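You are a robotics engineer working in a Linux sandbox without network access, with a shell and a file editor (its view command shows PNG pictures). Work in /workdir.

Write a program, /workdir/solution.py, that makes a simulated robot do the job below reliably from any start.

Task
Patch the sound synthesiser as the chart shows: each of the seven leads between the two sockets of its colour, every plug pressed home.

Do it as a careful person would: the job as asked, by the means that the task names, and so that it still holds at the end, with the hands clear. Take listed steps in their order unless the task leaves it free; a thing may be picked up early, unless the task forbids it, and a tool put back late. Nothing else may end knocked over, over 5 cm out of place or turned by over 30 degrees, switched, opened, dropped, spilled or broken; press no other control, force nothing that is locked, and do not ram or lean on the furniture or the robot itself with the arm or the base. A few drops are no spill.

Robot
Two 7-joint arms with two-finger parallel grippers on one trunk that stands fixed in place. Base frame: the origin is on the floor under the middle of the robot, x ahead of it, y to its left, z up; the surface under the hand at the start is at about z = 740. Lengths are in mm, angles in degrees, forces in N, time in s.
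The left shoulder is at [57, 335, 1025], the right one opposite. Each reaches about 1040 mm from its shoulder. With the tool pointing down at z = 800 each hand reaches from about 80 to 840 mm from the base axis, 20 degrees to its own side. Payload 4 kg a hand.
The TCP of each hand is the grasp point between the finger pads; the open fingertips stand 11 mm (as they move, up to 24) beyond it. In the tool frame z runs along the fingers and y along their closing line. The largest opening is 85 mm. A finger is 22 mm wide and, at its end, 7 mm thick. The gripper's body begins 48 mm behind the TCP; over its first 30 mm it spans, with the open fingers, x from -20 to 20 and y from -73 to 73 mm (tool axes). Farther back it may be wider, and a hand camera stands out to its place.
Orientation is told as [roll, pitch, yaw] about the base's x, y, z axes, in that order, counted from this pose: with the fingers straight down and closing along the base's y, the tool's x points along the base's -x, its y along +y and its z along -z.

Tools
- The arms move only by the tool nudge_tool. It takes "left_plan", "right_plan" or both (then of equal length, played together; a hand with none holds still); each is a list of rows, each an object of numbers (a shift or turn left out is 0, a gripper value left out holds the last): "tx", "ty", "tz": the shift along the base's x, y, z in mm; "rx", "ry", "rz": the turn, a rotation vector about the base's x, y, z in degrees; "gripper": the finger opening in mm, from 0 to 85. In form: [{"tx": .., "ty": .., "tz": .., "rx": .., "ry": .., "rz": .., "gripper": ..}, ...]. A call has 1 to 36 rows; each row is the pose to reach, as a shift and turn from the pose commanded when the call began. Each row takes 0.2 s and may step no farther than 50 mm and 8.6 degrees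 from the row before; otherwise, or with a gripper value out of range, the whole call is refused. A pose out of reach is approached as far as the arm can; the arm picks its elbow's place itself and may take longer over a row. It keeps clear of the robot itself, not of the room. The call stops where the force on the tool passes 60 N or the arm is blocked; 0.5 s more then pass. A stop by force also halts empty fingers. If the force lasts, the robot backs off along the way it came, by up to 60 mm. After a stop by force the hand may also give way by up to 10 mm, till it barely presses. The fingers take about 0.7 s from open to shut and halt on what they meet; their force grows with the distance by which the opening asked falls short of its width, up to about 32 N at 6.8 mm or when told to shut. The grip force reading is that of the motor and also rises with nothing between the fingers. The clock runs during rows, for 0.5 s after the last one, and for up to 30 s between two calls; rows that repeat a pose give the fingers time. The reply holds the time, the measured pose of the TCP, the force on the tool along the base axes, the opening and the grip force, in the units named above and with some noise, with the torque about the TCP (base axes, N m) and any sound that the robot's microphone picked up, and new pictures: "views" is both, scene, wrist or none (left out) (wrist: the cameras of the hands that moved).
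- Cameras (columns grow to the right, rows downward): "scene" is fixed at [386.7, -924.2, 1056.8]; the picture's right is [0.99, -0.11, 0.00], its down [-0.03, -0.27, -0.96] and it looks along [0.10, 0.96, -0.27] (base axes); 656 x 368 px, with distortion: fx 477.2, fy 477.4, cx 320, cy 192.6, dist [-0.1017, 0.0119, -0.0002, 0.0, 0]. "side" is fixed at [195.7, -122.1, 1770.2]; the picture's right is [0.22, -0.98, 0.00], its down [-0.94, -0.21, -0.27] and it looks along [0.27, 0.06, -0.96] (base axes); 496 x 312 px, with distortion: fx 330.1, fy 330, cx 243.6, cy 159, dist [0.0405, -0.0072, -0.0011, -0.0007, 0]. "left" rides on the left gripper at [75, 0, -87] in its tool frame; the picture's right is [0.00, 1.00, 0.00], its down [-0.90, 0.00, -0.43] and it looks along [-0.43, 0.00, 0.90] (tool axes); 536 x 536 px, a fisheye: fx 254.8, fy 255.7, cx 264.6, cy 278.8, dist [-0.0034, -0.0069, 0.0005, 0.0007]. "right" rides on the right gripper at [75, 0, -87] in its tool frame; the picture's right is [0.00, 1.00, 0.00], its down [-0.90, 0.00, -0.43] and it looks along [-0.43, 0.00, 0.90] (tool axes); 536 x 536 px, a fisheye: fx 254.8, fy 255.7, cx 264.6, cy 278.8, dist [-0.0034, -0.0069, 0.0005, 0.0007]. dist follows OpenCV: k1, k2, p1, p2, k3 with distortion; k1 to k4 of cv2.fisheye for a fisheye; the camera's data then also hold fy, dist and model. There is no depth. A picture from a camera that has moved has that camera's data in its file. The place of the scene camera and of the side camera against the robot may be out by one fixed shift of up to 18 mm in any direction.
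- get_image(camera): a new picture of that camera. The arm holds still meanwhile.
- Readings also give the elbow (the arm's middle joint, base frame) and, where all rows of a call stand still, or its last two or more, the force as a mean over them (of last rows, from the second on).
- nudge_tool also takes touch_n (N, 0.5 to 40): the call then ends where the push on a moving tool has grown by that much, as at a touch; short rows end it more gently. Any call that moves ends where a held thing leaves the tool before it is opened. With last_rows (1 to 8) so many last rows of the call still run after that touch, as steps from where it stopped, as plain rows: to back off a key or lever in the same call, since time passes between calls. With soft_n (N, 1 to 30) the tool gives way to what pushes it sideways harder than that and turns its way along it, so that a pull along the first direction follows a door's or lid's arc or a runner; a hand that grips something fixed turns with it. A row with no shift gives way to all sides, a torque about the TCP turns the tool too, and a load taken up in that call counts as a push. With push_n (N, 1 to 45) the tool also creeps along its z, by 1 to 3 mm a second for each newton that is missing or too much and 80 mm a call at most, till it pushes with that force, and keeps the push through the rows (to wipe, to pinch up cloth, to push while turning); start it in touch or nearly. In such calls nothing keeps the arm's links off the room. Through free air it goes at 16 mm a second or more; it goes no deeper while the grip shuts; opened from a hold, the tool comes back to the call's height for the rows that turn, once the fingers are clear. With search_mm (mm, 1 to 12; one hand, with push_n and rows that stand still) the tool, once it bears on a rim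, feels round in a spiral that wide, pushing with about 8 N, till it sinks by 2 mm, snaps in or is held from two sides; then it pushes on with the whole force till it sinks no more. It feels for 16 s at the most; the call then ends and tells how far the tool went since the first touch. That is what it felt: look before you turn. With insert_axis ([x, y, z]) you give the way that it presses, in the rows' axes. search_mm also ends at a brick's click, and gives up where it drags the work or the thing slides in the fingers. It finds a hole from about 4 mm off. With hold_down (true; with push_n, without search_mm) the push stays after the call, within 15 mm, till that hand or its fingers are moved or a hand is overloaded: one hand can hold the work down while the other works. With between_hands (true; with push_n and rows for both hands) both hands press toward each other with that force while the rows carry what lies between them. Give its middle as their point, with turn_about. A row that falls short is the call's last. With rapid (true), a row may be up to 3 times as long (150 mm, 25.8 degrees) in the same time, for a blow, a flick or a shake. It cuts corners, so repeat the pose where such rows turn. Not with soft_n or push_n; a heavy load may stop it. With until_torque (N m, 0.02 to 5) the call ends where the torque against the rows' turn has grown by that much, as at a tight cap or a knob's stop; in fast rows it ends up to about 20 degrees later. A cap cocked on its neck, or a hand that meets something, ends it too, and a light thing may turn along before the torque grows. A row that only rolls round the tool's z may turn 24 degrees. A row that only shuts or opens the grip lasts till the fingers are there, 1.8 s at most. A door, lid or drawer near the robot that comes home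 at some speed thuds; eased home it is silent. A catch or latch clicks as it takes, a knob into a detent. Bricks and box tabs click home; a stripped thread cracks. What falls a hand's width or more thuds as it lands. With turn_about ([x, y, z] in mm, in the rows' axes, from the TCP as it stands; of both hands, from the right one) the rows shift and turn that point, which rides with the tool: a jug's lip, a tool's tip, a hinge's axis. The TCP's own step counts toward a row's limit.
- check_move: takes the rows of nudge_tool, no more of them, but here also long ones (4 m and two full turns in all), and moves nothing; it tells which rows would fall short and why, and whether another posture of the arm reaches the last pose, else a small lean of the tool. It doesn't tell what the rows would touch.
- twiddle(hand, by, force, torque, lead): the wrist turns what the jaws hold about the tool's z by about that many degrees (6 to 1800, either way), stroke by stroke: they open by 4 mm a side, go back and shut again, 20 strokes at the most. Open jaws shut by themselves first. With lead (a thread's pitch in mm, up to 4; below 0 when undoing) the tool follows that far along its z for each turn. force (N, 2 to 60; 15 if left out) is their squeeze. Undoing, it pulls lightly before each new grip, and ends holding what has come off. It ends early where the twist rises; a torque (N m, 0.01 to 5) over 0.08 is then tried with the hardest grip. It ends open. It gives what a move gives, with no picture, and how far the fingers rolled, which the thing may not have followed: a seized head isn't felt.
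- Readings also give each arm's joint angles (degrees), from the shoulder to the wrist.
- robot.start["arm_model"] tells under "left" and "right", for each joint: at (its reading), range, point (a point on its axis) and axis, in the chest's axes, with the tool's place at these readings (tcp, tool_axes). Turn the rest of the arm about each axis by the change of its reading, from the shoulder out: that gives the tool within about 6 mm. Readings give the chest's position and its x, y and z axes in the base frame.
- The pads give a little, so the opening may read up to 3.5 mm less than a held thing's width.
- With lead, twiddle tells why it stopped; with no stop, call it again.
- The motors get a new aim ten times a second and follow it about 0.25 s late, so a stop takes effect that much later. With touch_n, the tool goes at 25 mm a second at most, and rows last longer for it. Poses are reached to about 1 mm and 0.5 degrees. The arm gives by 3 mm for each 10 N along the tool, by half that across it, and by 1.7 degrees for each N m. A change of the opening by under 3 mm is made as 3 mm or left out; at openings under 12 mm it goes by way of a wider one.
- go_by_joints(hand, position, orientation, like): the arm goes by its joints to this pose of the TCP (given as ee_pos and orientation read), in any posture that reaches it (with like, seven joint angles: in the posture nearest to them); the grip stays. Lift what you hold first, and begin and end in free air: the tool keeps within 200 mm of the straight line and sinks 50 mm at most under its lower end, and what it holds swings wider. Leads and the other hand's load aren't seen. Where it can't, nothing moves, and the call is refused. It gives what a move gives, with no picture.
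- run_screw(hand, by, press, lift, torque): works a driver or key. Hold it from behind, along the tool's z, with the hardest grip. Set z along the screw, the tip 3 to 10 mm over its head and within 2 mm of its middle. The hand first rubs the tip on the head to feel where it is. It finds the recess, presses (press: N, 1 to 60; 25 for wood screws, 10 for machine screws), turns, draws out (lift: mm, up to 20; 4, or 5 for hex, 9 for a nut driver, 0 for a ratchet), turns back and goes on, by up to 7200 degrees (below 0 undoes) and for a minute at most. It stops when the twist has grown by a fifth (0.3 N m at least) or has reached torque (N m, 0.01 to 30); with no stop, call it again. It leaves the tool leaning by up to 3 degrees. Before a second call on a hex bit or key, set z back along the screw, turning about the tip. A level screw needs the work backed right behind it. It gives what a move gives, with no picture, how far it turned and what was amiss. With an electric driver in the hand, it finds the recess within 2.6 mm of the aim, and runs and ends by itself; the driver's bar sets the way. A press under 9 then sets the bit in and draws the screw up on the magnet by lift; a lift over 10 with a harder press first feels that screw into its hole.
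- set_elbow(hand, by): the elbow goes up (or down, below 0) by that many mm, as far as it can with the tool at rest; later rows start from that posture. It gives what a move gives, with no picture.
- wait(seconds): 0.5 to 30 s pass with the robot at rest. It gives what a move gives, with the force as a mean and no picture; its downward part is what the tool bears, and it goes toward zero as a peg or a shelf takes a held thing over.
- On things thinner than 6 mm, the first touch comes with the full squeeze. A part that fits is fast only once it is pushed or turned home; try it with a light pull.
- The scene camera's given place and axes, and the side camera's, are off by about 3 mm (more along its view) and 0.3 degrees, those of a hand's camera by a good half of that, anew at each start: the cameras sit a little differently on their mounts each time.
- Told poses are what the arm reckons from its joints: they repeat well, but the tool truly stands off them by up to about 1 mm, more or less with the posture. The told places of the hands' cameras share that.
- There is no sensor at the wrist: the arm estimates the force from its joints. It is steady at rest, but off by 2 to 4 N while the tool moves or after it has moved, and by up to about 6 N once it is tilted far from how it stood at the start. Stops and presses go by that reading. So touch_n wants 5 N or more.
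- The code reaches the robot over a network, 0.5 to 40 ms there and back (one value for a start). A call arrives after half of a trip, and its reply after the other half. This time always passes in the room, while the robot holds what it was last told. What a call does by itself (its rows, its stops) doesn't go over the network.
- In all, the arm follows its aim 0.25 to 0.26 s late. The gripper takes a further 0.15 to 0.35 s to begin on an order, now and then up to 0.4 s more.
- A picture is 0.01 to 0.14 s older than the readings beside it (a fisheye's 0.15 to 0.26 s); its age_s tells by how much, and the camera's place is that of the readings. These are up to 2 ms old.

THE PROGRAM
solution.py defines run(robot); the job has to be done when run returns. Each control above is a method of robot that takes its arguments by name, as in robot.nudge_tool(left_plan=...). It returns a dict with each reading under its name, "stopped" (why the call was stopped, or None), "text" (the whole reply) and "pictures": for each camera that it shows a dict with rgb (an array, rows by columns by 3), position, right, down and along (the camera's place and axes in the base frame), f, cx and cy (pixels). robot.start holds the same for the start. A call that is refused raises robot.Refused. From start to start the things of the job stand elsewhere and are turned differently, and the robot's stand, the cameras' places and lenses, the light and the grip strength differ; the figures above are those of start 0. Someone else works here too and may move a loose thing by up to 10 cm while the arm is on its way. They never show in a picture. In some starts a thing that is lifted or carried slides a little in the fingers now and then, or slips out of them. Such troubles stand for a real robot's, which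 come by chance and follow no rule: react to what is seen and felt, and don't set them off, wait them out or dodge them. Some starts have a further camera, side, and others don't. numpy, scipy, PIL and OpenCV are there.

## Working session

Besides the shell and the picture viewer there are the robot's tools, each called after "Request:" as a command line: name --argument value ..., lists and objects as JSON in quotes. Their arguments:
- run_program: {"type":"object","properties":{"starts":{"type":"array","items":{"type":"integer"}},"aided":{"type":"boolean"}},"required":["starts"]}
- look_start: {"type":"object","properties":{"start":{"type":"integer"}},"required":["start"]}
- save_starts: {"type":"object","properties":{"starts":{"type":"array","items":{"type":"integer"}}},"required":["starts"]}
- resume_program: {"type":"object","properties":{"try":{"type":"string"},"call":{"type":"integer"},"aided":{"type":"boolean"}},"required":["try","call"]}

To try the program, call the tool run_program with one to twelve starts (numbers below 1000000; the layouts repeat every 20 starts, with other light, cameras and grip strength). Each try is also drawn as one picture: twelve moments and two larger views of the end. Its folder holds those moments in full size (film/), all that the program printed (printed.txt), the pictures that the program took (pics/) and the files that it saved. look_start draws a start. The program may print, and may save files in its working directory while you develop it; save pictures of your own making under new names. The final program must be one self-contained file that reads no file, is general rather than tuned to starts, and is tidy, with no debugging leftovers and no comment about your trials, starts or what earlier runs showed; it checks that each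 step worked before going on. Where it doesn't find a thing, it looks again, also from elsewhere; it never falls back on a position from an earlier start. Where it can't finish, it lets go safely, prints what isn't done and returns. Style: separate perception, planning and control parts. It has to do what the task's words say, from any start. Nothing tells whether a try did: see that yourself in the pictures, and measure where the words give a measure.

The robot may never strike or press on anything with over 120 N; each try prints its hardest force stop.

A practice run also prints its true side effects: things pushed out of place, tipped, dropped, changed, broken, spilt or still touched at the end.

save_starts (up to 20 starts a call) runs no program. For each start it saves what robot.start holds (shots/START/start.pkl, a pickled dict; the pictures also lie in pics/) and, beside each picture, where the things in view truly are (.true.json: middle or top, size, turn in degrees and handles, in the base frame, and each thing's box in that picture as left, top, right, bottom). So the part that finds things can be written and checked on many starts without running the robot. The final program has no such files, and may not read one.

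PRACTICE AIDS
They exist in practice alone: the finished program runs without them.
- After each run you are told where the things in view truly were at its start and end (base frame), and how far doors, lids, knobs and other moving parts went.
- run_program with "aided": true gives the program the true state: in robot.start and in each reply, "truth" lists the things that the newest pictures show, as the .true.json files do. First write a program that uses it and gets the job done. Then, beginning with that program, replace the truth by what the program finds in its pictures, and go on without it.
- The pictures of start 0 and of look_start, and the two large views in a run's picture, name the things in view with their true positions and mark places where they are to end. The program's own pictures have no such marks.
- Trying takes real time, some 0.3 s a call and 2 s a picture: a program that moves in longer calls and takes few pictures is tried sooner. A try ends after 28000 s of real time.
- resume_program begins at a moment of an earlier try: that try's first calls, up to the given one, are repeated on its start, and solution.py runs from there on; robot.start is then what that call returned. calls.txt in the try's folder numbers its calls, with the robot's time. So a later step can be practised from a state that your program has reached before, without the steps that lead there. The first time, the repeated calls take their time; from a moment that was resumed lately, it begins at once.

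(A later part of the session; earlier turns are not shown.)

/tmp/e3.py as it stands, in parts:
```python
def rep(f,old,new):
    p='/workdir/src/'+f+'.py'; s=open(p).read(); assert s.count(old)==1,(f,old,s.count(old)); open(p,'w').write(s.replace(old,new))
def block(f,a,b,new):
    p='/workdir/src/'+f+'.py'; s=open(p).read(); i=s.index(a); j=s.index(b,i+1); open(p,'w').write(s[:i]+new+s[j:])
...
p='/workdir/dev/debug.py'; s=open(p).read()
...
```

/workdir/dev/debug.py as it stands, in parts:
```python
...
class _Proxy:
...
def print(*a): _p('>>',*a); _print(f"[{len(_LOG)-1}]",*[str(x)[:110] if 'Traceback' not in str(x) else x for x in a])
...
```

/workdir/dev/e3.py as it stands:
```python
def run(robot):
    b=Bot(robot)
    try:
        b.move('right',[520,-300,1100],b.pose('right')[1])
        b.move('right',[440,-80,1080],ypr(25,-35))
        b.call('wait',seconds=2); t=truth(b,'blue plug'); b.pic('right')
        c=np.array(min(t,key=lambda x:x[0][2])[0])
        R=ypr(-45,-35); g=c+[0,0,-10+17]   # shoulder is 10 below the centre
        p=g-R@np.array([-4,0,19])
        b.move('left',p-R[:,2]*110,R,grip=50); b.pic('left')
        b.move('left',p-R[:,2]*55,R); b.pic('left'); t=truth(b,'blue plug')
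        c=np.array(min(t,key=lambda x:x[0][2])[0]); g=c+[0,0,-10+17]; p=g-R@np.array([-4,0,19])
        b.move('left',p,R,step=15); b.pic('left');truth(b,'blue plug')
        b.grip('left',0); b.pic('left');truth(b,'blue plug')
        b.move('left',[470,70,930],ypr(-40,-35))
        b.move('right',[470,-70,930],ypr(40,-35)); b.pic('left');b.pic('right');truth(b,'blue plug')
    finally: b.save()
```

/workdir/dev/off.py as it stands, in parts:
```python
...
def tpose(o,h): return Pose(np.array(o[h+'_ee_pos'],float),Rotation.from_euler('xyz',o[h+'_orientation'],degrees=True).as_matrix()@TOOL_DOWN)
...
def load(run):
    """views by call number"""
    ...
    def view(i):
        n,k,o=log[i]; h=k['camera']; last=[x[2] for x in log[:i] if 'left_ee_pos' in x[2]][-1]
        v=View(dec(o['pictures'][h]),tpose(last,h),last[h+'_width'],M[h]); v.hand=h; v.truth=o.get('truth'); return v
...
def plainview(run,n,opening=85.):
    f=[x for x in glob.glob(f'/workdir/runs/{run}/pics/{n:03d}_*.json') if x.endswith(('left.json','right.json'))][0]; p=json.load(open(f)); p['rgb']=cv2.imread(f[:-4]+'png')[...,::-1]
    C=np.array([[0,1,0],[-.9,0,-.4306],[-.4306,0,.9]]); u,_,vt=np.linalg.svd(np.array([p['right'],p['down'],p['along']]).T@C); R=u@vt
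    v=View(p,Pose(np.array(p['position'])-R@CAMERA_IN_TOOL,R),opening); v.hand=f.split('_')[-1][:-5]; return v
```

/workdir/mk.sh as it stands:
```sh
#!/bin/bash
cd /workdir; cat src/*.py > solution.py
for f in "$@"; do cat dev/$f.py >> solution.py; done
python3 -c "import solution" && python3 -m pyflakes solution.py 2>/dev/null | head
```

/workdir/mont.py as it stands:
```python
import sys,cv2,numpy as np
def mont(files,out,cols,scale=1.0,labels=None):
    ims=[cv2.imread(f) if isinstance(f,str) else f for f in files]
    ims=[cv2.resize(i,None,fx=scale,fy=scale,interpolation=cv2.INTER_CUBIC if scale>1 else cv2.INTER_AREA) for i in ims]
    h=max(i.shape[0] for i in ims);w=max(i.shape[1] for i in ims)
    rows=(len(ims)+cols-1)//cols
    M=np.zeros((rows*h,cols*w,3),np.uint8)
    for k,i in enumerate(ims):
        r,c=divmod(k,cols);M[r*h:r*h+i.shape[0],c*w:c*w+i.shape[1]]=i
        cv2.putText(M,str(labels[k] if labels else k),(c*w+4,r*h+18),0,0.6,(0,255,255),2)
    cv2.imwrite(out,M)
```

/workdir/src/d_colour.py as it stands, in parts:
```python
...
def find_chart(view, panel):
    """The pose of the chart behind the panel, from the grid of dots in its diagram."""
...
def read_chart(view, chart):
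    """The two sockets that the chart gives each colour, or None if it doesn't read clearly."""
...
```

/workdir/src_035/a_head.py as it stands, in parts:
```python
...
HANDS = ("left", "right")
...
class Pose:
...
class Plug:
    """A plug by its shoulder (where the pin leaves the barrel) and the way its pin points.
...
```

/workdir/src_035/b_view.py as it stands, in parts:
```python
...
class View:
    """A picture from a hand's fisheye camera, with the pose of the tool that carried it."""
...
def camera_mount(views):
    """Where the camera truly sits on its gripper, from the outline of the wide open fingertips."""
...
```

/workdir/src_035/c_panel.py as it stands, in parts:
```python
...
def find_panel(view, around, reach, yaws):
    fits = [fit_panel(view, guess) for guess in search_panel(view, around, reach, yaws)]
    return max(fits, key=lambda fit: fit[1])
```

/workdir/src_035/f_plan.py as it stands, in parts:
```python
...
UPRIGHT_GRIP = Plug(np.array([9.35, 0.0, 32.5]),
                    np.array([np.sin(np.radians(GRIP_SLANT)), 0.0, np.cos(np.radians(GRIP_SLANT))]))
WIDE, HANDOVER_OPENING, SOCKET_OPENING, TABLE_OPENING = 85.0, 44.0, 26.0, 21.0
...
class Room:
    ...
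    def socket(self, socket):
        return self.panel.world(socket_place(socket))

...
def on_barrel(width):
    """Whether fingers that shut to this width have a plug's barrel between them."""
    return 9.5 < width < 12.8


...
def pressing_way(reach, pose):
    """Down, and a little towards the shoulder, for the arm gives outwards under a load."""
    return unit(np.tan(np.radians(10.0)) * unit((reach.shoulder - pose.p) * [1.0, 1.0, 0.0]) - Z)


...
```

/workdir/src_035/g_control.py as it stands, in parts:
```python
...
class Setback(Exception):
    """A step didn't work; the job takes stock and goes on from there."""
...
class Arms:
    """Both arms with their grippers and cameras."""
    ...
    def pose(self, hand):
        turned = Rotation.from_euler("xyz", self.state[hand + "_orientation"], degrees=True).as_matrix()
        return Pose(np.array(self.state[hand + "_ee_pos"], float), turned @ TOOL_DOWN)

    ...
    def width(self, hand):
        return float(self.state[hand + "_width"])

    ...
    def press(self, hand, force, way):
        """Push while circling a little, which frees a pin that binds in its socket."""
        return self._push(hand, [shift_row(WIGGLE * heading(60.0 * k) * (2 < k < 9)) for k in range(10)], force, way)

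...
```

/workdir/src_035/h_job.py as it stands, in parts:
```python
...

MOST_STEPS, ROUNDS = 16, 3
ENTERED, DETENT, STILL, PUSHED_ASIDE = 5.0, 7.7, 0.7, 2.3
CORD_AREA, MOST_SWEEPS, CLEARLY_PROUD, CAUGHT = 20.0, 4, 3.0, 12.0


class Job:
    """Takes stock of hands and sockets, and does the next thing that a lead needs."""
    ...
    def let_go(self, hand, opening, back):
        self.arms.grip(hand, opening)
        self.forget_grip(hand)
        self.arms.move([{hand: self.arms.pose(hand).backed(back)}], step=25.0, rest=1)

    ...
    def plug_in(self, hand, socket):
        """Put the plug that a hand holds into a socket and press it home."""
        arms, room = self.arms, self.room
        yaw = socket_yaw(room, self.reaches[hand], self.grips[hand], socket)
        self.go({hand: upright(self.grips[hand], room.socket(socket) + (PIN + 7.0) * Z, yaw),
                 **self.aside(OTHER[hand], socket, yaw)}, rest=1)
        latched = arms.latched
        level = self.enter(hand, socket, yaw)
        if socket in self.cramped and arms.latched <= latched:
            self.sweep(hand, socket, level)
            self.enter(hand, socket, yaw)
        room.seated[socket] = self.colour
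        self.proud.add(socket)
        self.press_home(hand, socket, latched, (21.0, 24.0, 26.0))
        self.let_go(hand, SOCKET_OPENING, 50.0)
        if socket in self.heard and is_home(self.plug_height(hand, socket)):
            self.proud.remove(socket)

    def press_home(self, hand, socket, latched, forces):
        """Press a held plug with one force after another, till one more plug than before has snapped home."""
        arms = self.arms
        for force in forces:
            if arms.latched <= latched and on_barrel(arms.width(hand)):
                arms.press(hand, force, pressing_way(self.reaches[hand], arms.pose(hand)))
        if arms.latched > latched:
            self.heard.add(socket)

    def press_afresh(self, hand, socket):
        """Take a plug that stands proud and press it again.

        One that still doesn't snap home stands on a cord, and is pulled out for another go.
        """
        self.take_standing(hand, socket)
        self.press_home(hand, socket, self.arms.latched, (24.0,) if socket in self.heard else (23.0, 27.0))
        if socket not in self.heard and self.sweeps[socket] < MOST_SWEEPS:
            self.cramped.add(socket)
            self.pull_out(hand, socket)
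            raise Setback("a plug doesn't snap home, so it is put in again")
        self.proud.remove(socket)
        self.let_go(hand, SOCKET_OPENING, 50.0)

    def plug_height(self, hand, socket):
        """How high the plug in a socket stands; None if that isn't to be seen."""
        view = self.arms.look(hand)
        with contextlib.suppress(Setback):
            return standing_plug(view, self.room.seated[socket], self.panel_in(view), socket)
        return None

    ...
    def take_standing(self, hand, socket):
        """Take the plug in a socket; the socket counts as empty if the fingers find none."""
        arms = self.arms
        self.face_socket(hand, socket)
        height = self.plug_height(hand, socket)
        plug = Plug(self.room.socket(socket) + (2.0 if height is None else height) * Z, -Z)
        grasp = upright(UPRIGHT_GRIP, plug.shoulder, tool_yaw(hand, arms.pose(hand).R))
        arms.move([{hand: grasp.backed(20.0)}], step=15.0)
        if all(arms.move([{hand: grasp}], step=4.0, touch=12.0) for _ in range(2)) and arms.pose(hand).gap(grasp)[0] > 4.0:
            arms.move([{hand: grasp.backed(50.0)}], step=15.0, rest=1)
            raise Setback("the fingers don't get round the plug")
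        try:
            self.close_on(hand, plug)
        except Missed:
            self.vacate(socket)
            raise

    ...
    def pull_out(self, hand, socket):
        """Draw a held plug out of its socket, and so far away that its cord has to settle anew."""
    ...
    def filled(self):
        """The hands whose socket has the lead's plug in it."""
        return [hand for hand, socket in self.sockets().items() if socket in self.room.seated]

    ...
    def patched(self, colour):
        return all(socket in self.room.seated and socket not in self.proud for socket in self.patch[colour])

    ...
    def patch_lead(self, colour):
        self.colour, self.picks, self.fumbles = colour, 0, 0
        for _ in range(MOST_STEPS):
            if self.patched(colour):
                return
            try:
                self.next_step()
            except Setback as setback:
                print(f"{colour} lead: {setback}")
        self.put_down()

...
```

```bash
cd /workdir; ls runs/035_start65 | head; cat > /tmp/tr.py <<'E'
exec(open('/workdir/dev/off.py').read())
run=sys.argv[1]
import re
for f in sorted(glob.glob(f'runs/{run}/pics/*.json'))[:0]: pass
print([os.path.basename(f) for f in glob.glob(f'runs/{run}/*')])
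E
python3 /tmp/tr.py 035_start65; cat dev/pic2call.py; cat dev/mkplain.py; cat dev/debug.py
```

```text
calls.txt
film
film.png
pics
printed.txt
solution.py
['film', 'calls.txt', 'solution.py', 'printed.txt', 'pics', 'film.png']
import sys,glob,os
run=sys.argv[1]
P=sorted(int(os.path.basename(f).split('_')[0]) for f in glob.glob(f'/workdir/runs/{run}/pics/*.json') if f.endswith(('left.json','right.json')))
P=[p for p in P if p>0]
C=[l.split() for l in open(f'/workdir/runs/{run}/calls.txt') if 'get_image' in l]
print(len(P),len(C),[(p,int(c[0]),c[1]) for p,c in zip(P,C) if p in map(int,sys.argv[2:])])
# mkplain.py START done,colours todo,colours -> dev/resp.py
import pickle,base64,sys
sys.path.insert(0,'/workdir')
import numpy as np
from solution import *
st=pickle.load(open(f'/workdir/shots/{sys.argv[1]}/start.pkl','rb')); done=[c for c in sys.argv[2].split(',') if c]; todo=sys.argv[3].split(',')
class R: start=st
A=Arms(R)
M={h:camera_mount([A.view(h,st['pictures'][h])]) for h in HANDS}
S=dict(arm_model=st['arm_model'],chest=st['chest position'],mounts=M)
open('/workdir/dev/resp.py','w').write(f'''
import base64 as _b
_R=_pk.loads(_b.b64decode({base64.b64encode(pickle.dumps(S))!r}))
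_pi=_Proxy.__init__
def _pinit(s,r):
    _pi(s,r); s.start=_S['o']={{**r.start,'arm_model':_R['arm_model'],'chest position':_R['chest']}}
_Proxy.__init__=_pinit
def _do(s):
    _S['job']=s; s.arms.mounts=_R['mounts']; s.arms.snaps=_S['sn']={2*len(done)}
    s.find_synthesiser_again(); s.study_chart()
    for c in {done}:
        for k in s.patch[c]: s.room.seated[k]=c; s.heard.add(k)
    for c in {todo}: s.patch_lead(c)
Job.do=_do
_S['most']=10; _S['tmax']=1000
''')


# ---- development only ----
import pickle as _pk, functools as _ft, traceback as _tb
np.set_printoptions(precision=1,suppress=True,linewidth=200)
_LOG=[]; _S={}
class _Proxy:
    def __init__(s,r): s.r=r; s.start=r.start; s.Refused=r.Refused; _LOG.append(('start',{},r.start)); _S['o']=r.start
    def __getattr__(s,n):
        f=getattr(s.r,n)
        def g(**k):
            o=f(**k); _LOG.append((n,k,o))
            if 'truth' in o: _S['truth']=o['truth']
            if 'left_ee_pos' in o:
                _S['o']=o
                if o.get('heard') or (o['stopped'] and 'as much as was asked' not in o['stopped']): _p('  !',o.get('heard'),(o['stopped'] or '')[:150])
            return o
        return g
_TF=[]
def _p(*a): _TF.append(' '.join(map(str,(f"[{len(_LOG)-1}|{_S['o']['time']:.0f}]",)+a)))
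_print=print
def print(*a): _p('>>',*a); _print(f"[{len(_LOG)-1}]",*[str(x)[:110] if 'Traceback' not in str(x) else x for x in a])
def _tr(colour,pt):
    t=[x for x in _S.get('truth',[]) if x['name']==colour+' plug']
    if not t: return ''
    x=min(t,key=lambda x:np.linalg.norm(np.array(x['centre'])-pt)); return f"err {pt-np.array(x['centre'])} tilt {x['tilt']}/{x['yaw']:.0f}"
def _wrapfn(name,show):
    f=globals()[name]
    def g(*a,**k):
        r=f(*a,**k); _p('  ',name,show(r,*a,**k)); return r
    globals()[name]=g
_wrapfn('hanging_plug',lambda r,views,c,spot,*a:r and f"{len(views)} {r.score:.2f} off {r.middle-spot} tilt {angle_between(r.axis,-Z):.0f} "+_tr(c,r.at(10)))
_wrapfn('lying_stretches',lambda r,*a:' '.join(f'{p.middle} {p.score:.2f} {p.inset:.0f}' for p in r[:2]))
_wrapfn('swing',lambda r,*a:f"{r:.1f}")
_wrapfn('held_plug',lambda r,own,c,g:f"{r.score:.2f} {g.shoulder} {grip_slant(g):.1f} -> {r.shoulder} {grip_slant(r):.1f} "+_tr(c,own.tool.world(r.at(10))))
_wrapfn("standing_plug",lambda r,v,c,p,s:f"{c} {s} h {r and round(r,1)}")
def _landed(r,g,c,f):
    j=_S['job']; h=[h for h in j.grips if j.grips[h] is g][0]; t=j.arms.pose(h)
    return f"landed {(_S['mouth'][2]-t.world(g.tip)[2]):.1f} [{f:.1f}] "+_tr(j.colour,t.world(g.at(10)))
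_wrapfn('moved_along_sight',_landed)
def _wrapm(cls,name,show=None):
    f=getattr(cls,name)
    def g(s,*a,**k):
        if cls is Job: _S['job']=s
        if not show: _p(name,s.colour,*[x for x in a if isinstance(x,(str,tuple))])
        r=f(s,*a,**k)
        if show: _p('  ',name,show(s,r,*a,**k))
        return r
    setattr(cls,name,g)
_wrapfn('air_grasps',lambda r,reach,plug,holder:f"gap {hand_gap(r[0],holder):.0f} rpy {Rotation.from_matrix(r[0].R@TOOL_DOWN.T).as_euler('xyz',degrees=True).round()}")
_wrapfn('cord_near',lambda r,*a:r)
for _n in 'survey pick_up hand_over put_down plug_in unplug inspect press_afresh sweep pull_out bring_to_spot'.split(): _wrapm(Job,_n)
_wrapm(Job,'close_on',lambda s,r,h,p:f"{h} w {s.arms.width(h)} f {s.arms.state[h+'_grasp_force']} {s.grips[h].shoulder} {grip_slant(s.grips[h]):.0f} at {p.middle}")
def _aim(s,r,h,so): _S['mouth']=r; return f"{r-s.room.socket(so)}"
_wrapm(Job,'aim',_aim)
def _ent(s,r,h,so,yaw):
    t=s.arms.pose(h); _S['level']=upright(s.grips[h],_S['mouth']+PIN*Z,yaw); d=(t.p-_S['level'].p)@turn(Z,yaw); return f"True fwd/left/z {d} F {s.arms.state[h+'_contact_force']} "+_tr(s.colour,t.world(s.grips[h].at(10)))
_wrapm(Job,'enter',_ent)
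for _n in ('press','feel_round'): _wrapm(Arms,_n,lambda s,r,h,f,search=None:f"{f} {r.p-_S.get('level',r).p} {s.snaps>_S.get('sn',0)}"+str(_S.update(sn=s.snaps) or ''))
_wrapm(Arms,'take_posture',lambda s,r,h,j:f"{h} {np.degrees(s.joints(h)).round().astype(int)}")
_ns=Job.next_step
_STATES={}
def _plain(x):
    if isinstance(x,Pose): return ('Pose',x.p,x.R)
    if isinstance(x,Plug): return ('Plug',x.shoulder,x.axis,x.score,x.inset)
    if isinstance(x,dict): return {k:_plain(v) for k,v in x.items()}
    if isinstance(x,list): return [_plain(v) for v in x]
    return set(x) if isinstance(x,set) else x
def _next(s):
    _STATES[len(_LOG)-1]=_plain(dict(job={k:v for k,v in s.__dict__.items() if k not in('arms','room','reaches')},room=s.room.__dict__,arms=dict(mounts=s.arms.mounts,snaps=s.arms.snaps,pops=s.arms.pops)))
    if sum('>>' in x for x in _TF)>=_S.get('most',14) or _S['o']['time']>_S.get('tmax',1400): raise RuntimeError('dev abort')
    _ns(s)
Job.next_step=_next
_run=run
def run(robot):
    try: _run(_Proxy(robot))
    except RuntimeError as e: print(str(e))
    except Exception: print(_tb.format_exc())
    finally:
        for n,k,o in _LOG:
            for p in o.get('pictures',{}).values(): p['rgb']=cv2.imencode('.png',np.asarray(p['rgb']))[1]
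        open('trace.txt','w').write('\n'.join(_TF)+'\n')
        _pk.dump(_STATES,open('states.pkl','wb'))
        _pk.dump(_LOG,open('log.pkl','wb'))
_wrapfn('rated',lambda r,*a:' '.join(f'{p.middle} {p.score:.2f}' for p in r[:2]))
```

Request:
save_starts --starts '[65]'

```text
shots/65: start.pkl, pics/000_scene.true.json, pics/000_right.true.json, pics/000_left.true.json, pics/000_side.true.json
```

```bash
cd /workdir; cat > /tmp/e4.py <<'E'
exec(''.join(open('/tmp/e3.py').readlines()[:4]))
rep('h_job','''MOST_STEPS, ROUNDS = 16, 3
ENTERED, DETENT, STILL, PUSHED_ASIDE = 5.0, 7.7, 0.7, 2.3
CORD_AREA, MOST_SWEEPS, CLEARLY_PROUD, CAUGHT = 20.0, 4, 3.0, 12.0
''','''MOST_STEPS, MOST_PICKS, MOST_SWEEPS, ROUNDS = 16, 10, 4, 3
ENTERED, DETENT, FULL_TRAVEL, CLEARLY_PROUD = 5.0, 7.7, 5.6, 3.0
STILL, PUSHED_ASIDE, CORD_AREA, CAUGHT = 0.7, 2.3, 20.0, 12.0
''')
rep('h_job','''        self.press_home(hand, socket, latched, (21.0, 24.0, 26.0))
        self.let_go(hand, SOCKET_OPENING, 50.0)
''','''        travel = self.press_home(hand, socket, latched, (21.0, 24.0, 26.0))
        if socket in self.cramped and travel is not None and travel < FULL_TRAVEL and self.sweeps[socket] < MOST_SWEEPS:
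            self.pull_out(hand, socket)
            raise Setback("a plug stops short, as on a cord, so it is put in again")
        self.let_go(hand, SOCKET_OPENING, 50.0)
''')
block('h_job','    def press_home(','    def press_afresh(','''    def press_home(self, hand, socket, latched, forces):
        """Press a held plug with one force after another, till one more plug than before has snapped home.

        Gives how far the hand sank in the press that made it snap; None if none did.
        """
        arms, height, travel = self.arms, self.arms.pose(hand).p[2], None
        for force in forces:
            if arms.latched <= latched and on_barrel(arms.width(hand)):
                travel = height - arms.press(hand, force, pressing_way(self.reaches[hand], arms.pose(hand))).p[2]
        if arms.latched <= latched:
            return None
        self.heard.add(socket)
        return travel

''')
rep('h_job','''            if self.patched(colour):
                return
            try:
''','''            if self.patched(colour) or (self.picks >= MOST_PICKS and not self.grips and not self.filled()):
                return
            try:
''')
E
python3 /tmp/e4.py; grep -h -B1 "press " runs/0{19,23,26}*/trace.txt | head -20; ls runs/*/trace.txt | wc -l
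```

```text
[57|85]   ! snap 
[58|86]    press 22.0 [  0.6   0.5 -15.1] True
--
[65|94]    enter True fwd/left/z [ 0.6  0.4 -6.1] F [0.7, 0.4, 2.0] err [ 0.1  1.1 -0.6] tilt 2/-114
[67|98]    press 22.0 [ 0.8  0.  -9.2] False
--
[73|104]    close_on left w 11.2 f 43.3 [ 9.4  0.  33.7] 35 at [481.   44.9 802.1]
[75|107]    press 24.0 [  0.8  -0.2 -10.6] False
--
[82|116]   ! snap 
[83|117]    press 30.0 [  1.7  -0.3 -16.8] True
--
[131|187]   ! snap 
[132|188]    press 22.0 [ -0.1   0.7 -14.3] True
--
[140|199]   ! snap 
[141|200]    press 22.0 [  0.3  -0.4 -13.7] True
--
[188|265]   ! snap 
[189|266]    press 22.0 [  0.6   0.4 -14.3] True
58
```

```bash
cd /workdir; cat > /tmp/trav.py <<'E'
import pickle,glob,numpy as np,os
T=[]
for f in sorted(glob.glob('/workdir/runs/*/log.pkl')):
    r=f.split('/')[-2]
    if int(r[:3])<19: continue
    log=pickle.load(open(f,'rb')); last=None; first=None; prev=None
    for i,(n,k,o) in enumerate(log):
        if 'left_ee_pos' not in o: continue
        if 'push_n' in k and 'search_mm' not in k:
            h='left' if 'left_plan' in k else 'right'
            if k['push_n']==21.0: first=(last[h+'_ee_pos'][2],prevk.get('touch_n'))
            if 'snap' in str(o.get('heard')) and first and k['push_n'] in (21,24,26):
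                T.append((first[0]-o[h+'_ee_pos'][2],k['push_n'],first[1],r,i))
        if 'left_plan' in k and 'gripper' in k['left_plan'][0] or 'right_plan' in k and 'gripper' in k['right_plan'][0]: first=None
        last=o; prevk=k
T.sort(key=lambda t:t[0]); print(len(T)); print([(round(t[0],1),)+t[1:] for t in T[:14]]); print(np.percentile([t[0] for t in T],[2,10,50,90,98]))
E
python3 /tmp/trav.py
```

```text
283
[(5.5, 21.0, 10.0, '022_start33', 293), (5.6, 21.0, 10.0, '025_start9', 578), (5.8, 21.0, 10.0, '025_start13', 986), (5.9, 21.0, 10.0, '025_start13', 169), (5.9, 21.0, 10.0, '026_start3', 94), (5.9, 21.0, 10.0, '029_start35', 142), (5.9, 21.0, 10.0, '025_start6', 683), (5.9, 21.0, 10.0, '027_start14', 80), (6.0, 21.0, 10.0, '022_start33', 245), (6.0, 21.0, 10.0, '022_start34', 439), (6.0, 21.0, 10.0, '026_start13', 359), (6.0, 21.0, 10.0, '026_start18', 225), (6.0, 21.0, 10.0, '027_start10', 155), (6.0, 21.0, 10.0, '027_start11', 278)]
[5.9   6.1   6.6   7.2   9.416]
```

```bash
cd /workdir; ./mk.sh >/dev/null; cat > /tmp/mk65.py <<'E'
exec(open('/workdir/dev/off.py').read())
import base64
st=pickle.load(open('/workdir/shots/65/start.pkl','rb'))
class R: start=st
A=Arms(R)
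M={h:camera_mount([A.view(h,st['pictures'][h])]) for h in HANDS}
panel,q=max((find_panel(View(st['pictures'][h],tpose(st,h),85.,M[h]),(520.0,-50.0),220.0,np.arange(-45.0,46.0,2.5)) for h in HANDS),key=lambda f:f[1])
n=min(int(os.path.basename(f).split('_')[0]) for f in glob.glob('runs/035_start65/pics/*_left.json') if not os.path.basename(f).startswith('000'))
v=plainview('035_start65',n); chart=find_chart(v,panel); patch=read_chart(v,chart); print(panel.p,q,chart.p,patch)
S=dict(arm_model=st['arm_model'],chest=st['chest position'],mounts=M,panel=(panel.p,panel.R),chart=(chart.p,chart.R),patch=patch)
open('/workdir/dev/resp.py','w').write(f'''
import base64 as _b
_R=_pk.loads(_b.b64decode({base64.b64encode(pickle.dumps(S))!r}))
_pi=_Proxy.__init__
def _pinit(s,r):
    _pi(s,r); s.start=_S['o']={{**r.start,'arm_model':_R['arm_model'],'chest position':_R['chest']}}
_Proxy.__init__=_pinit
def _do(s):
    _S['job']=s; s.arms.mounts=_R['mounts']; s.arms.snaps=_S['sn']=5
    s.room.panel=Pose(*_R['panel']); s.room.chart=Pose(*_R['chart']); s.patch=_R['patch']
    for c in ('red','yellow'):
        for k in s.patch[c]: s.room.seated[k]=c; s.heard.add(k)
    s.room.seated[(3,0)]='orange'; s.heard.add((3,0))
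    s.colour='orange'; s.grips['left']=UPRIGHT_GRIP; k=(2,1); s.cramped.add(k); s.sweeps[k]=2
    sw=s.sweep; s.sweep=lambda *a:setattr(s,'sweep',sw)
    en=s.enter
    def once(*a):
        r=en(*a); s.enter=lambda *b:(setattr(s,'enter',en),r)[1]; return r
    s.enter=once
    go=s.go; s.go=lambda *a,**k:setattr(s,'go',go)
    s.patch_lead('orange')
Job.do=_do
_S['most']=10; _S['tmax']=1000
''')
E
python3 /tmp/mk65.py && ./mk.sh debug resp
```

```text
[ 498.29 -104.83  784.86] 0.96 [ 703.96 -176.43  740.86] {'red': [(0, 0), (1, 0)], 'yellow': [(1, 1), (2, 0)], 'orange': [(2, 1), (3, 0)], 'blue': [(0, 1), (3, 1)], 'purple': [(3, 2), (4, 0)], 'green': [(1, 2), (4, 1)], 'white': [(4, 2), (5, 0)]}
```

Request:
resume_program --try "035_start65" --call 236 --aided true

```text
start 65: the program crashed; ended at 340 s after 9 calls; force stops 0; side effects: none; picture: runs/038_start65/film.png
truly, at the start (base frame, mm): red patch lead middle [480.0, 235.0, 743.0]; red plug middle [532.0, 140.0, 746.0], turned 73.0 degrees; red plug middle [563.0, 175.0, 746.0], turned 132.0 degrees; yellow patch lead middle [417.0, -344.0, 742.0]; yellow plug middle [355.0, -261.0, 746.0], turned -155.0 degrees; yellow plug middle [393.0, -243.0, 746.0], turned -155.0 degrees; green patch lead middle [312.0, 262.0, 742.0]; green plug middle [278.0, 164.0, 746.0], turned -7.0 degrees; green plug middle [320.0, 158.0, 746.0], turned -7.0 degrees; blue patch lead middle [589.0, -440.0, 742.0]; blue plug middle [557.0, -341.0, 746.0], turned 6.0 degrees; blue plug middle [599.0, -336.0, 746.0], turned 6.0 degrees; orange patch lead middle [379.0, -184.0, 742.0]; orange plug middle [354.0, -108.0, 746.0], turned -141.0 degrees; orange plug middle [386.0, -82.0, 746.0], turned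 40.0 degrees; purple patch lead middle [495.0, 222.0, 744.0]
truly, at the end (base frame, mm): red patch lead middle [587.0, -5.0, 806.0]; red plug middle [541.0, 29.0, 795.0], turned -113.0 degrees; red plug middle [538.0, -25.0, 795.0], turned 111.0 degrees; yellow patch lead middle [567.0, -21.0, 835.0]; yellow plug middle [534.0, -79.0, 795.0], turned 118.0 degrees; yellow plug middle [504.0, -23.0, 795.0], turned -100.0 degrees; green patch lead middle [312.0, 262.0, 742.0]; green plug middle [278.0, 164.0, 746.0], turned -7.0 degrees; green plug middle [320.0, 158.0, 746.0], turned -7.0 degrees; blue patch lead middle [589.0, -440.0, 742.0]; blue plug middle [557.0, -341.0, 746.0], turned 6.0 degrees; blue plug middle [599.0, -336.0, 746.0], turned 6.0 degrees; orange patch lead middle [506.0, -84.0, 810.0]; orange plug middle [531.0, -133.0, 795.0], turned -177.0 degrees; orange plug middle [500.0, -77.0, 796.0], turned 178.0 degrees; purple patch lead middle [477.0, 225.0, 742.0]
[9] Not patched: blue, purple, green, white
Traceback (most recent call last):
  File "solution.py", line 2184, in run
    _pk.dump(_STATES,open('states.pkl','wb'))
    ~~~~~~~~^^^^^^^^^^^^^^^^^^^^^^^^^^^^^^^^^
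AttributeError: Can't get local object '_do.<locals>.<lambda>'
```

```bash
cd /workdir; cat runs/038_start65/trace.txt | cut -c1-200
```

```text
[0|327] plug_in orange left (2, 1)
[1|327]    held_plug 0.58 [ 9.3  0.  32.5] 35.0 -> [10.1 -0.5 33.3] 35.5 err [-0.6 -2.5 -4.5] tilt 0/178
[1|327]    cord_near 112.0
[1|327]    aim [-0.7 -1.7  1.4]
[3|331]    enter True fwd/left/z [ 0.4  0.2 -9.7] F [0.8, 0.6, 3.5] err [-0.1 -2.5 -5.4] tilt 0/178
[4|333]   ! snap 
[5|334]    press 21.0 [ -0.4   0.6 -19.1] True
[8|337]    standing_plug orange (2, 1) h 0.5
[8|337] put_down orange
[9|340] >> Not patched: blue, purple, green, white
```

```bash
cd /workdir; cat > /tmp/e5.py <<'E'
exec(''.join(open('/tmp/e3.py').readlines()[:4]))
rep('h_job','''        height = self.plug_height(hand, socket)
        plug = Plug(self.room.socket(socket) + (2.0 if height is None else height) * Z, -Z)
''','''        least = 0.0 if socket in self.heard else CLEARLY_PROUD  # a cord may hide the gap under an unlatched plug
        plug = Plug(self.room.socket(socket) + max(self.plug_height(hand, socket) or 0.0, least) * Z, -Z)
''')
E
python3 /tmp/e5.py; cat >> dev/resp.py <<'E'
FULL_TRAVEL=12.0
_po=Job.pull_out
def _po2(s,*a):
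    global FULL_TRAVEL
    FULL_TRAVEL=5.6; _po(s,*a)
Job.pull_out=_po2
Job.next_step=_ns
E
./mk.sh debug resp
```

```text
(no output)
```

Request:
resume_program --try "035_start65" --call 236 --aided true

```text
start 65: the program ran to its end; ended at 407 s after 56 calls; force stops 0; side effects: none; picture: runs/039_start65/film.png
truly, at the start (base frame, mm): red patch lead middle [480.0, 235.0, 743.0]; red plug middle [532.0, 140.0, 746.0], turned 73.0 degrees; red plug middle [563.0, 175.0, 746.0], turned 132.0 degrees; yellow patch lead middle [417.0, -344.0, 742.0]; yellow plug middle [355.0, -261.0, 746.0], turned -155.0 degrees; yellow plug middle [393.0, -243.0, 746.0], turned -155.0 degrees; green patch lead middle [312.0, 262.0, 742.0]; green plug middle [278.0, 164.0, 746.0], turned -7.0 degrees; green plug middle [320.0, 158.0, 746.0], turned -7.0 degrees; blue patch lead middle [589.0, -440.0, 742.0]; blue plug middle [557.0, -341.0, 746.0], turned 6.0 degrees; blue plug middle [599.0, -336.0, 746.0], turned 6.0 degrees; orange patch lead middle [379.0, -184.0, 742.0]; orange plug middle [354.0, -108.0, 746.0], turned -141.0 degrees; orange plug middle [386.0, -82.0, 746.0], turned 40.0 degrees; purple patch lead middle [495.0, 222.0, 744.0]
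truly, at the end (base frame, mm): red patch lead middle [586.0, -5.0, 805.0]; red plug middle [541.0, 29.0, 795.0], turned -113.0 degrees; red plug middle [538.0, -25.0, 795.0], turned 110.0 degrees; yellow patch lead middle [568.0, -21.0, 834.0]; yellow plug middle [534.0, -79.0, 795.0], turned 117.0 degrees; yellow plug middle [504.0, -23.0, 795.0], turned -99.0 degrees; green patch lead middle [312.0, 262.0, 742.0]; green plug middle [278.0, 164.0, 746.0], turned -7.0 degrees; green plug middle [320.0, 158.0, 746.0], turned -7.0 degrees; blue patch lead middle [589.0, -440.0, 742.0]; blue plug middle [557.0, -341.0, 746.0], turned 6.0 degrees; blue plug middle [599.0, -336.0, 746.0], turned 6.0 degrees; orange patch lead middle [504.0, -93.0, 812.0]; orange plug middle [531.0, -133.0, 795.0], turned -176.0 degrees; orange plug middle [500.0, -77.0, 795.0], turned 152.0 degrees; purple patch lead middle [477.0, 225.0, 742.0]
[7] orange lead: a plug stops short, as on a cord, so it is put in again
[9] orange lead: the plug has shifted in the fingers
[56] Not patched: blue, purple, green, white
```

```bash
cd /workdir; cat $(ls -d runs/*_start65 | tail -1)/trace.txt | cut -c1-200
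```

```text
[0|327] plug_in orange left (2, 1)
[1|327]    held_plug 0.59 [ 9.3  0.  32.5] 35.0 -> [10.  -0.5 33. ] 36.0 err [-0.6 -2.5 -4.2] tilt 0/178
[1|327]    cord_near 114.0
[1|327]    aim [-0.7 -1.7  1.4]
[3|331]    enter True fwd/left/z [ 0.3  0.  -9.7] F [-0.2, 0.9, 3.6] err [-0.3 -2.6 -4.4] tilt 0/178
[4|333]   ! snap 
[5|334]    press 21.0 [ -0.5   0.6 -18.8] True
[5|334] pull_out orange left (2, 1)
[6|335]   ! pop 
[7|337] >> orange lead: a plug stops short, as on a cord, so it is put in again
[7|337] plug_in orange left (2, 1)
[9|338]    held_plug 0.74 [10.  -0.5 33. ] 36.0 -> [ 7.1  0.1 28.9] 36.2 err [-0.6 -1.9  0.3] tilt 1/178
[9|338] >> orange lead: the plug has shifted in the fingers
[9|338] unplug orange right (3, 0)
[11|342]    standing_plug orange (3, 0) h 1.0
[14|346]    close_on right w 11.1 f 24.0 [ 9.7 -0.  32.4] 35 at [ 530.5 -134.   798.9]
[14|346] pull_out orange right (3, 0)
[15|347]   ! pop 
[16|349] hand_over orange right
[23|359]    hanging_plug 1 0.89 off [-33.1 -40.2   0.1] tilt 32 err [  7.7 -42.3 -22.5] tilt 36/-178
[23|359]    swing 0.1
[27|362]    hanging_plug 1 0.91 off [ 2.8 -8.  -1. ] tilt 29 err [ 42.6 -11.2 -23.6] tilt 36/-178
[27|362]    swing 0.4
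[27|362]    hanging_plug 2 0.90 off [-42.2   1.7  23.3] tilt 37 err [-1.6 -1.3  0.9] tilt 36/-178
[27|362]    air_grasps gap 136 rpy [-38. -46.  35.]
[29|367]    close_on left w 11.1 f 23.6 [ 8.9 -0.  32.8] 30 at [ 366.1 -273.1  898.3]
[30|367]    held_plug 0.69 [ 8.9 -0.  32.8] 29.5 -> [ 8.7  0.3 32.8] 29.0 err [-1.7 -1.7  1.7] tilt 32/-176
[30|367] plug_in orange right (3, 0)
[32|371]    held_plug 0.67 [ 9.7 -0.  32.4] 35.1 -> [ 9.7 -0.3 32.7] 34.1 err [-0.5 -0.   0.9] tilt 1/-176
[32|371]    cord_near 0.0
[32|371]    aim [0.3 0.4 0.2]
[35|375]    enter True fwd/left/z [-0.3 -0.1 -7.6] F [-1.7, -0.6, 7.6] err [-0.4 -0.7  0.4] tilt 1/-176
[36|377]   ! snap 
[37|378]    press 21.0 [ -0.7  -0.2 -13.7] True
[40|380]    standing_plug orange (3, 0) h 0.5
[40|380] plug_in orange left (2, 1)
[42|383]    held_plug 0.67 [ 8.9 -0.  32.8] 29.5 -> [ 9.   0.1 33.2] 29.0 err [-0.6 -1.9  0.6] tilt 1/152
[42|383]    cord_near 119.0
[42|383]    aim [-0.4 -1.3  1. ]
[44|387]    enter True fwd/left/z [ 0.1  0.  -8. ] F [-0.9, 1.1, 5.0] err [-0.2 -2.2  0.9] tilt 1/152
[44|387] sweep orange left (2, 1)
[47|394]    held_plug 0.67 [ 9.   0.1 33.2] 29.0 -> [ 9.   0.1 33.2] 29.0 err [-0.7 -1.8  0.7] tilt 1/152
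[47|394]    cord_near 40.0
[47|394]    aim [-1.  -1.4  1.1]
[50|398]    enter True fwd/left/z [ 0.1  0.5 -8.2] F [0.9, -0.3, 7.6] err [-0.5 -2.   0.9] tilt 1/152
[51|401]   ! snap 
[52|401]    press 21.0 [  0.2   0.5 -14.5] True
[55|404]    standing_plug orange (2, 1) h 0.5
[55|404] put_down orange
[56|407] >> Not patched: blue, purple, green, white
```

```bash
cd /workdir; ./mk.sh; grep -c "development only" solution.py; grep -n "FULL_TRAVEL\|MOST_PICKS\|least = 0.0" solution.py; timeout 500 python3 dev/mock.py 3 12 | cut -c1-100 | tail -8; python3 -m pyflakes solution.py 2>&1 | head; awk 'length>140' solution.py | wc -l; ls runs | tail -3
```

```text
0
1527:MOST_STEPS, MOST_PICKS, MOST_SWEEPS, ROUNDS = 16, 10, 4, 3
1528:ENTERED, DETENT, FULL_TRAVEL, CLEARLY_PROUD = 5.0, 7.7, 5.6, 3.0
1898:        if socket in self.cramped and travel is not None and travel < FULL_TRAVEL and self.sweeps[socket] < MOST_SWEEPS:
1952:        least = 0.0 if socket in self.heard else CLEARLY_PROUD  # a cord may hide the gap under an unlatched plug
2031:            if self.patched(colour) or (self.picks >= MOST_PICKS and not self.grips and not self.filled()):
3 t 511 calls 246 seated 14 gap 86 hand_over/whi gbj hand_over/red:l:7 hand_over/red:l:3 plug_in/red
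12 t 527 calls 254 seated 14 gap 78 plug_in/blu gbj study_chart/:l:11 study_chart/:r:11 hand_over/ye
python3.13: No module named pyflakes
0
035_start97
038_start65
039_start65
```

```bash
cd /workdir; rm -rf src_040; cp -r src src_040; md5sum solution.py
```

```text
97fdf6e4987fd57f3589ab28ab2a5d2c  solution.py
```

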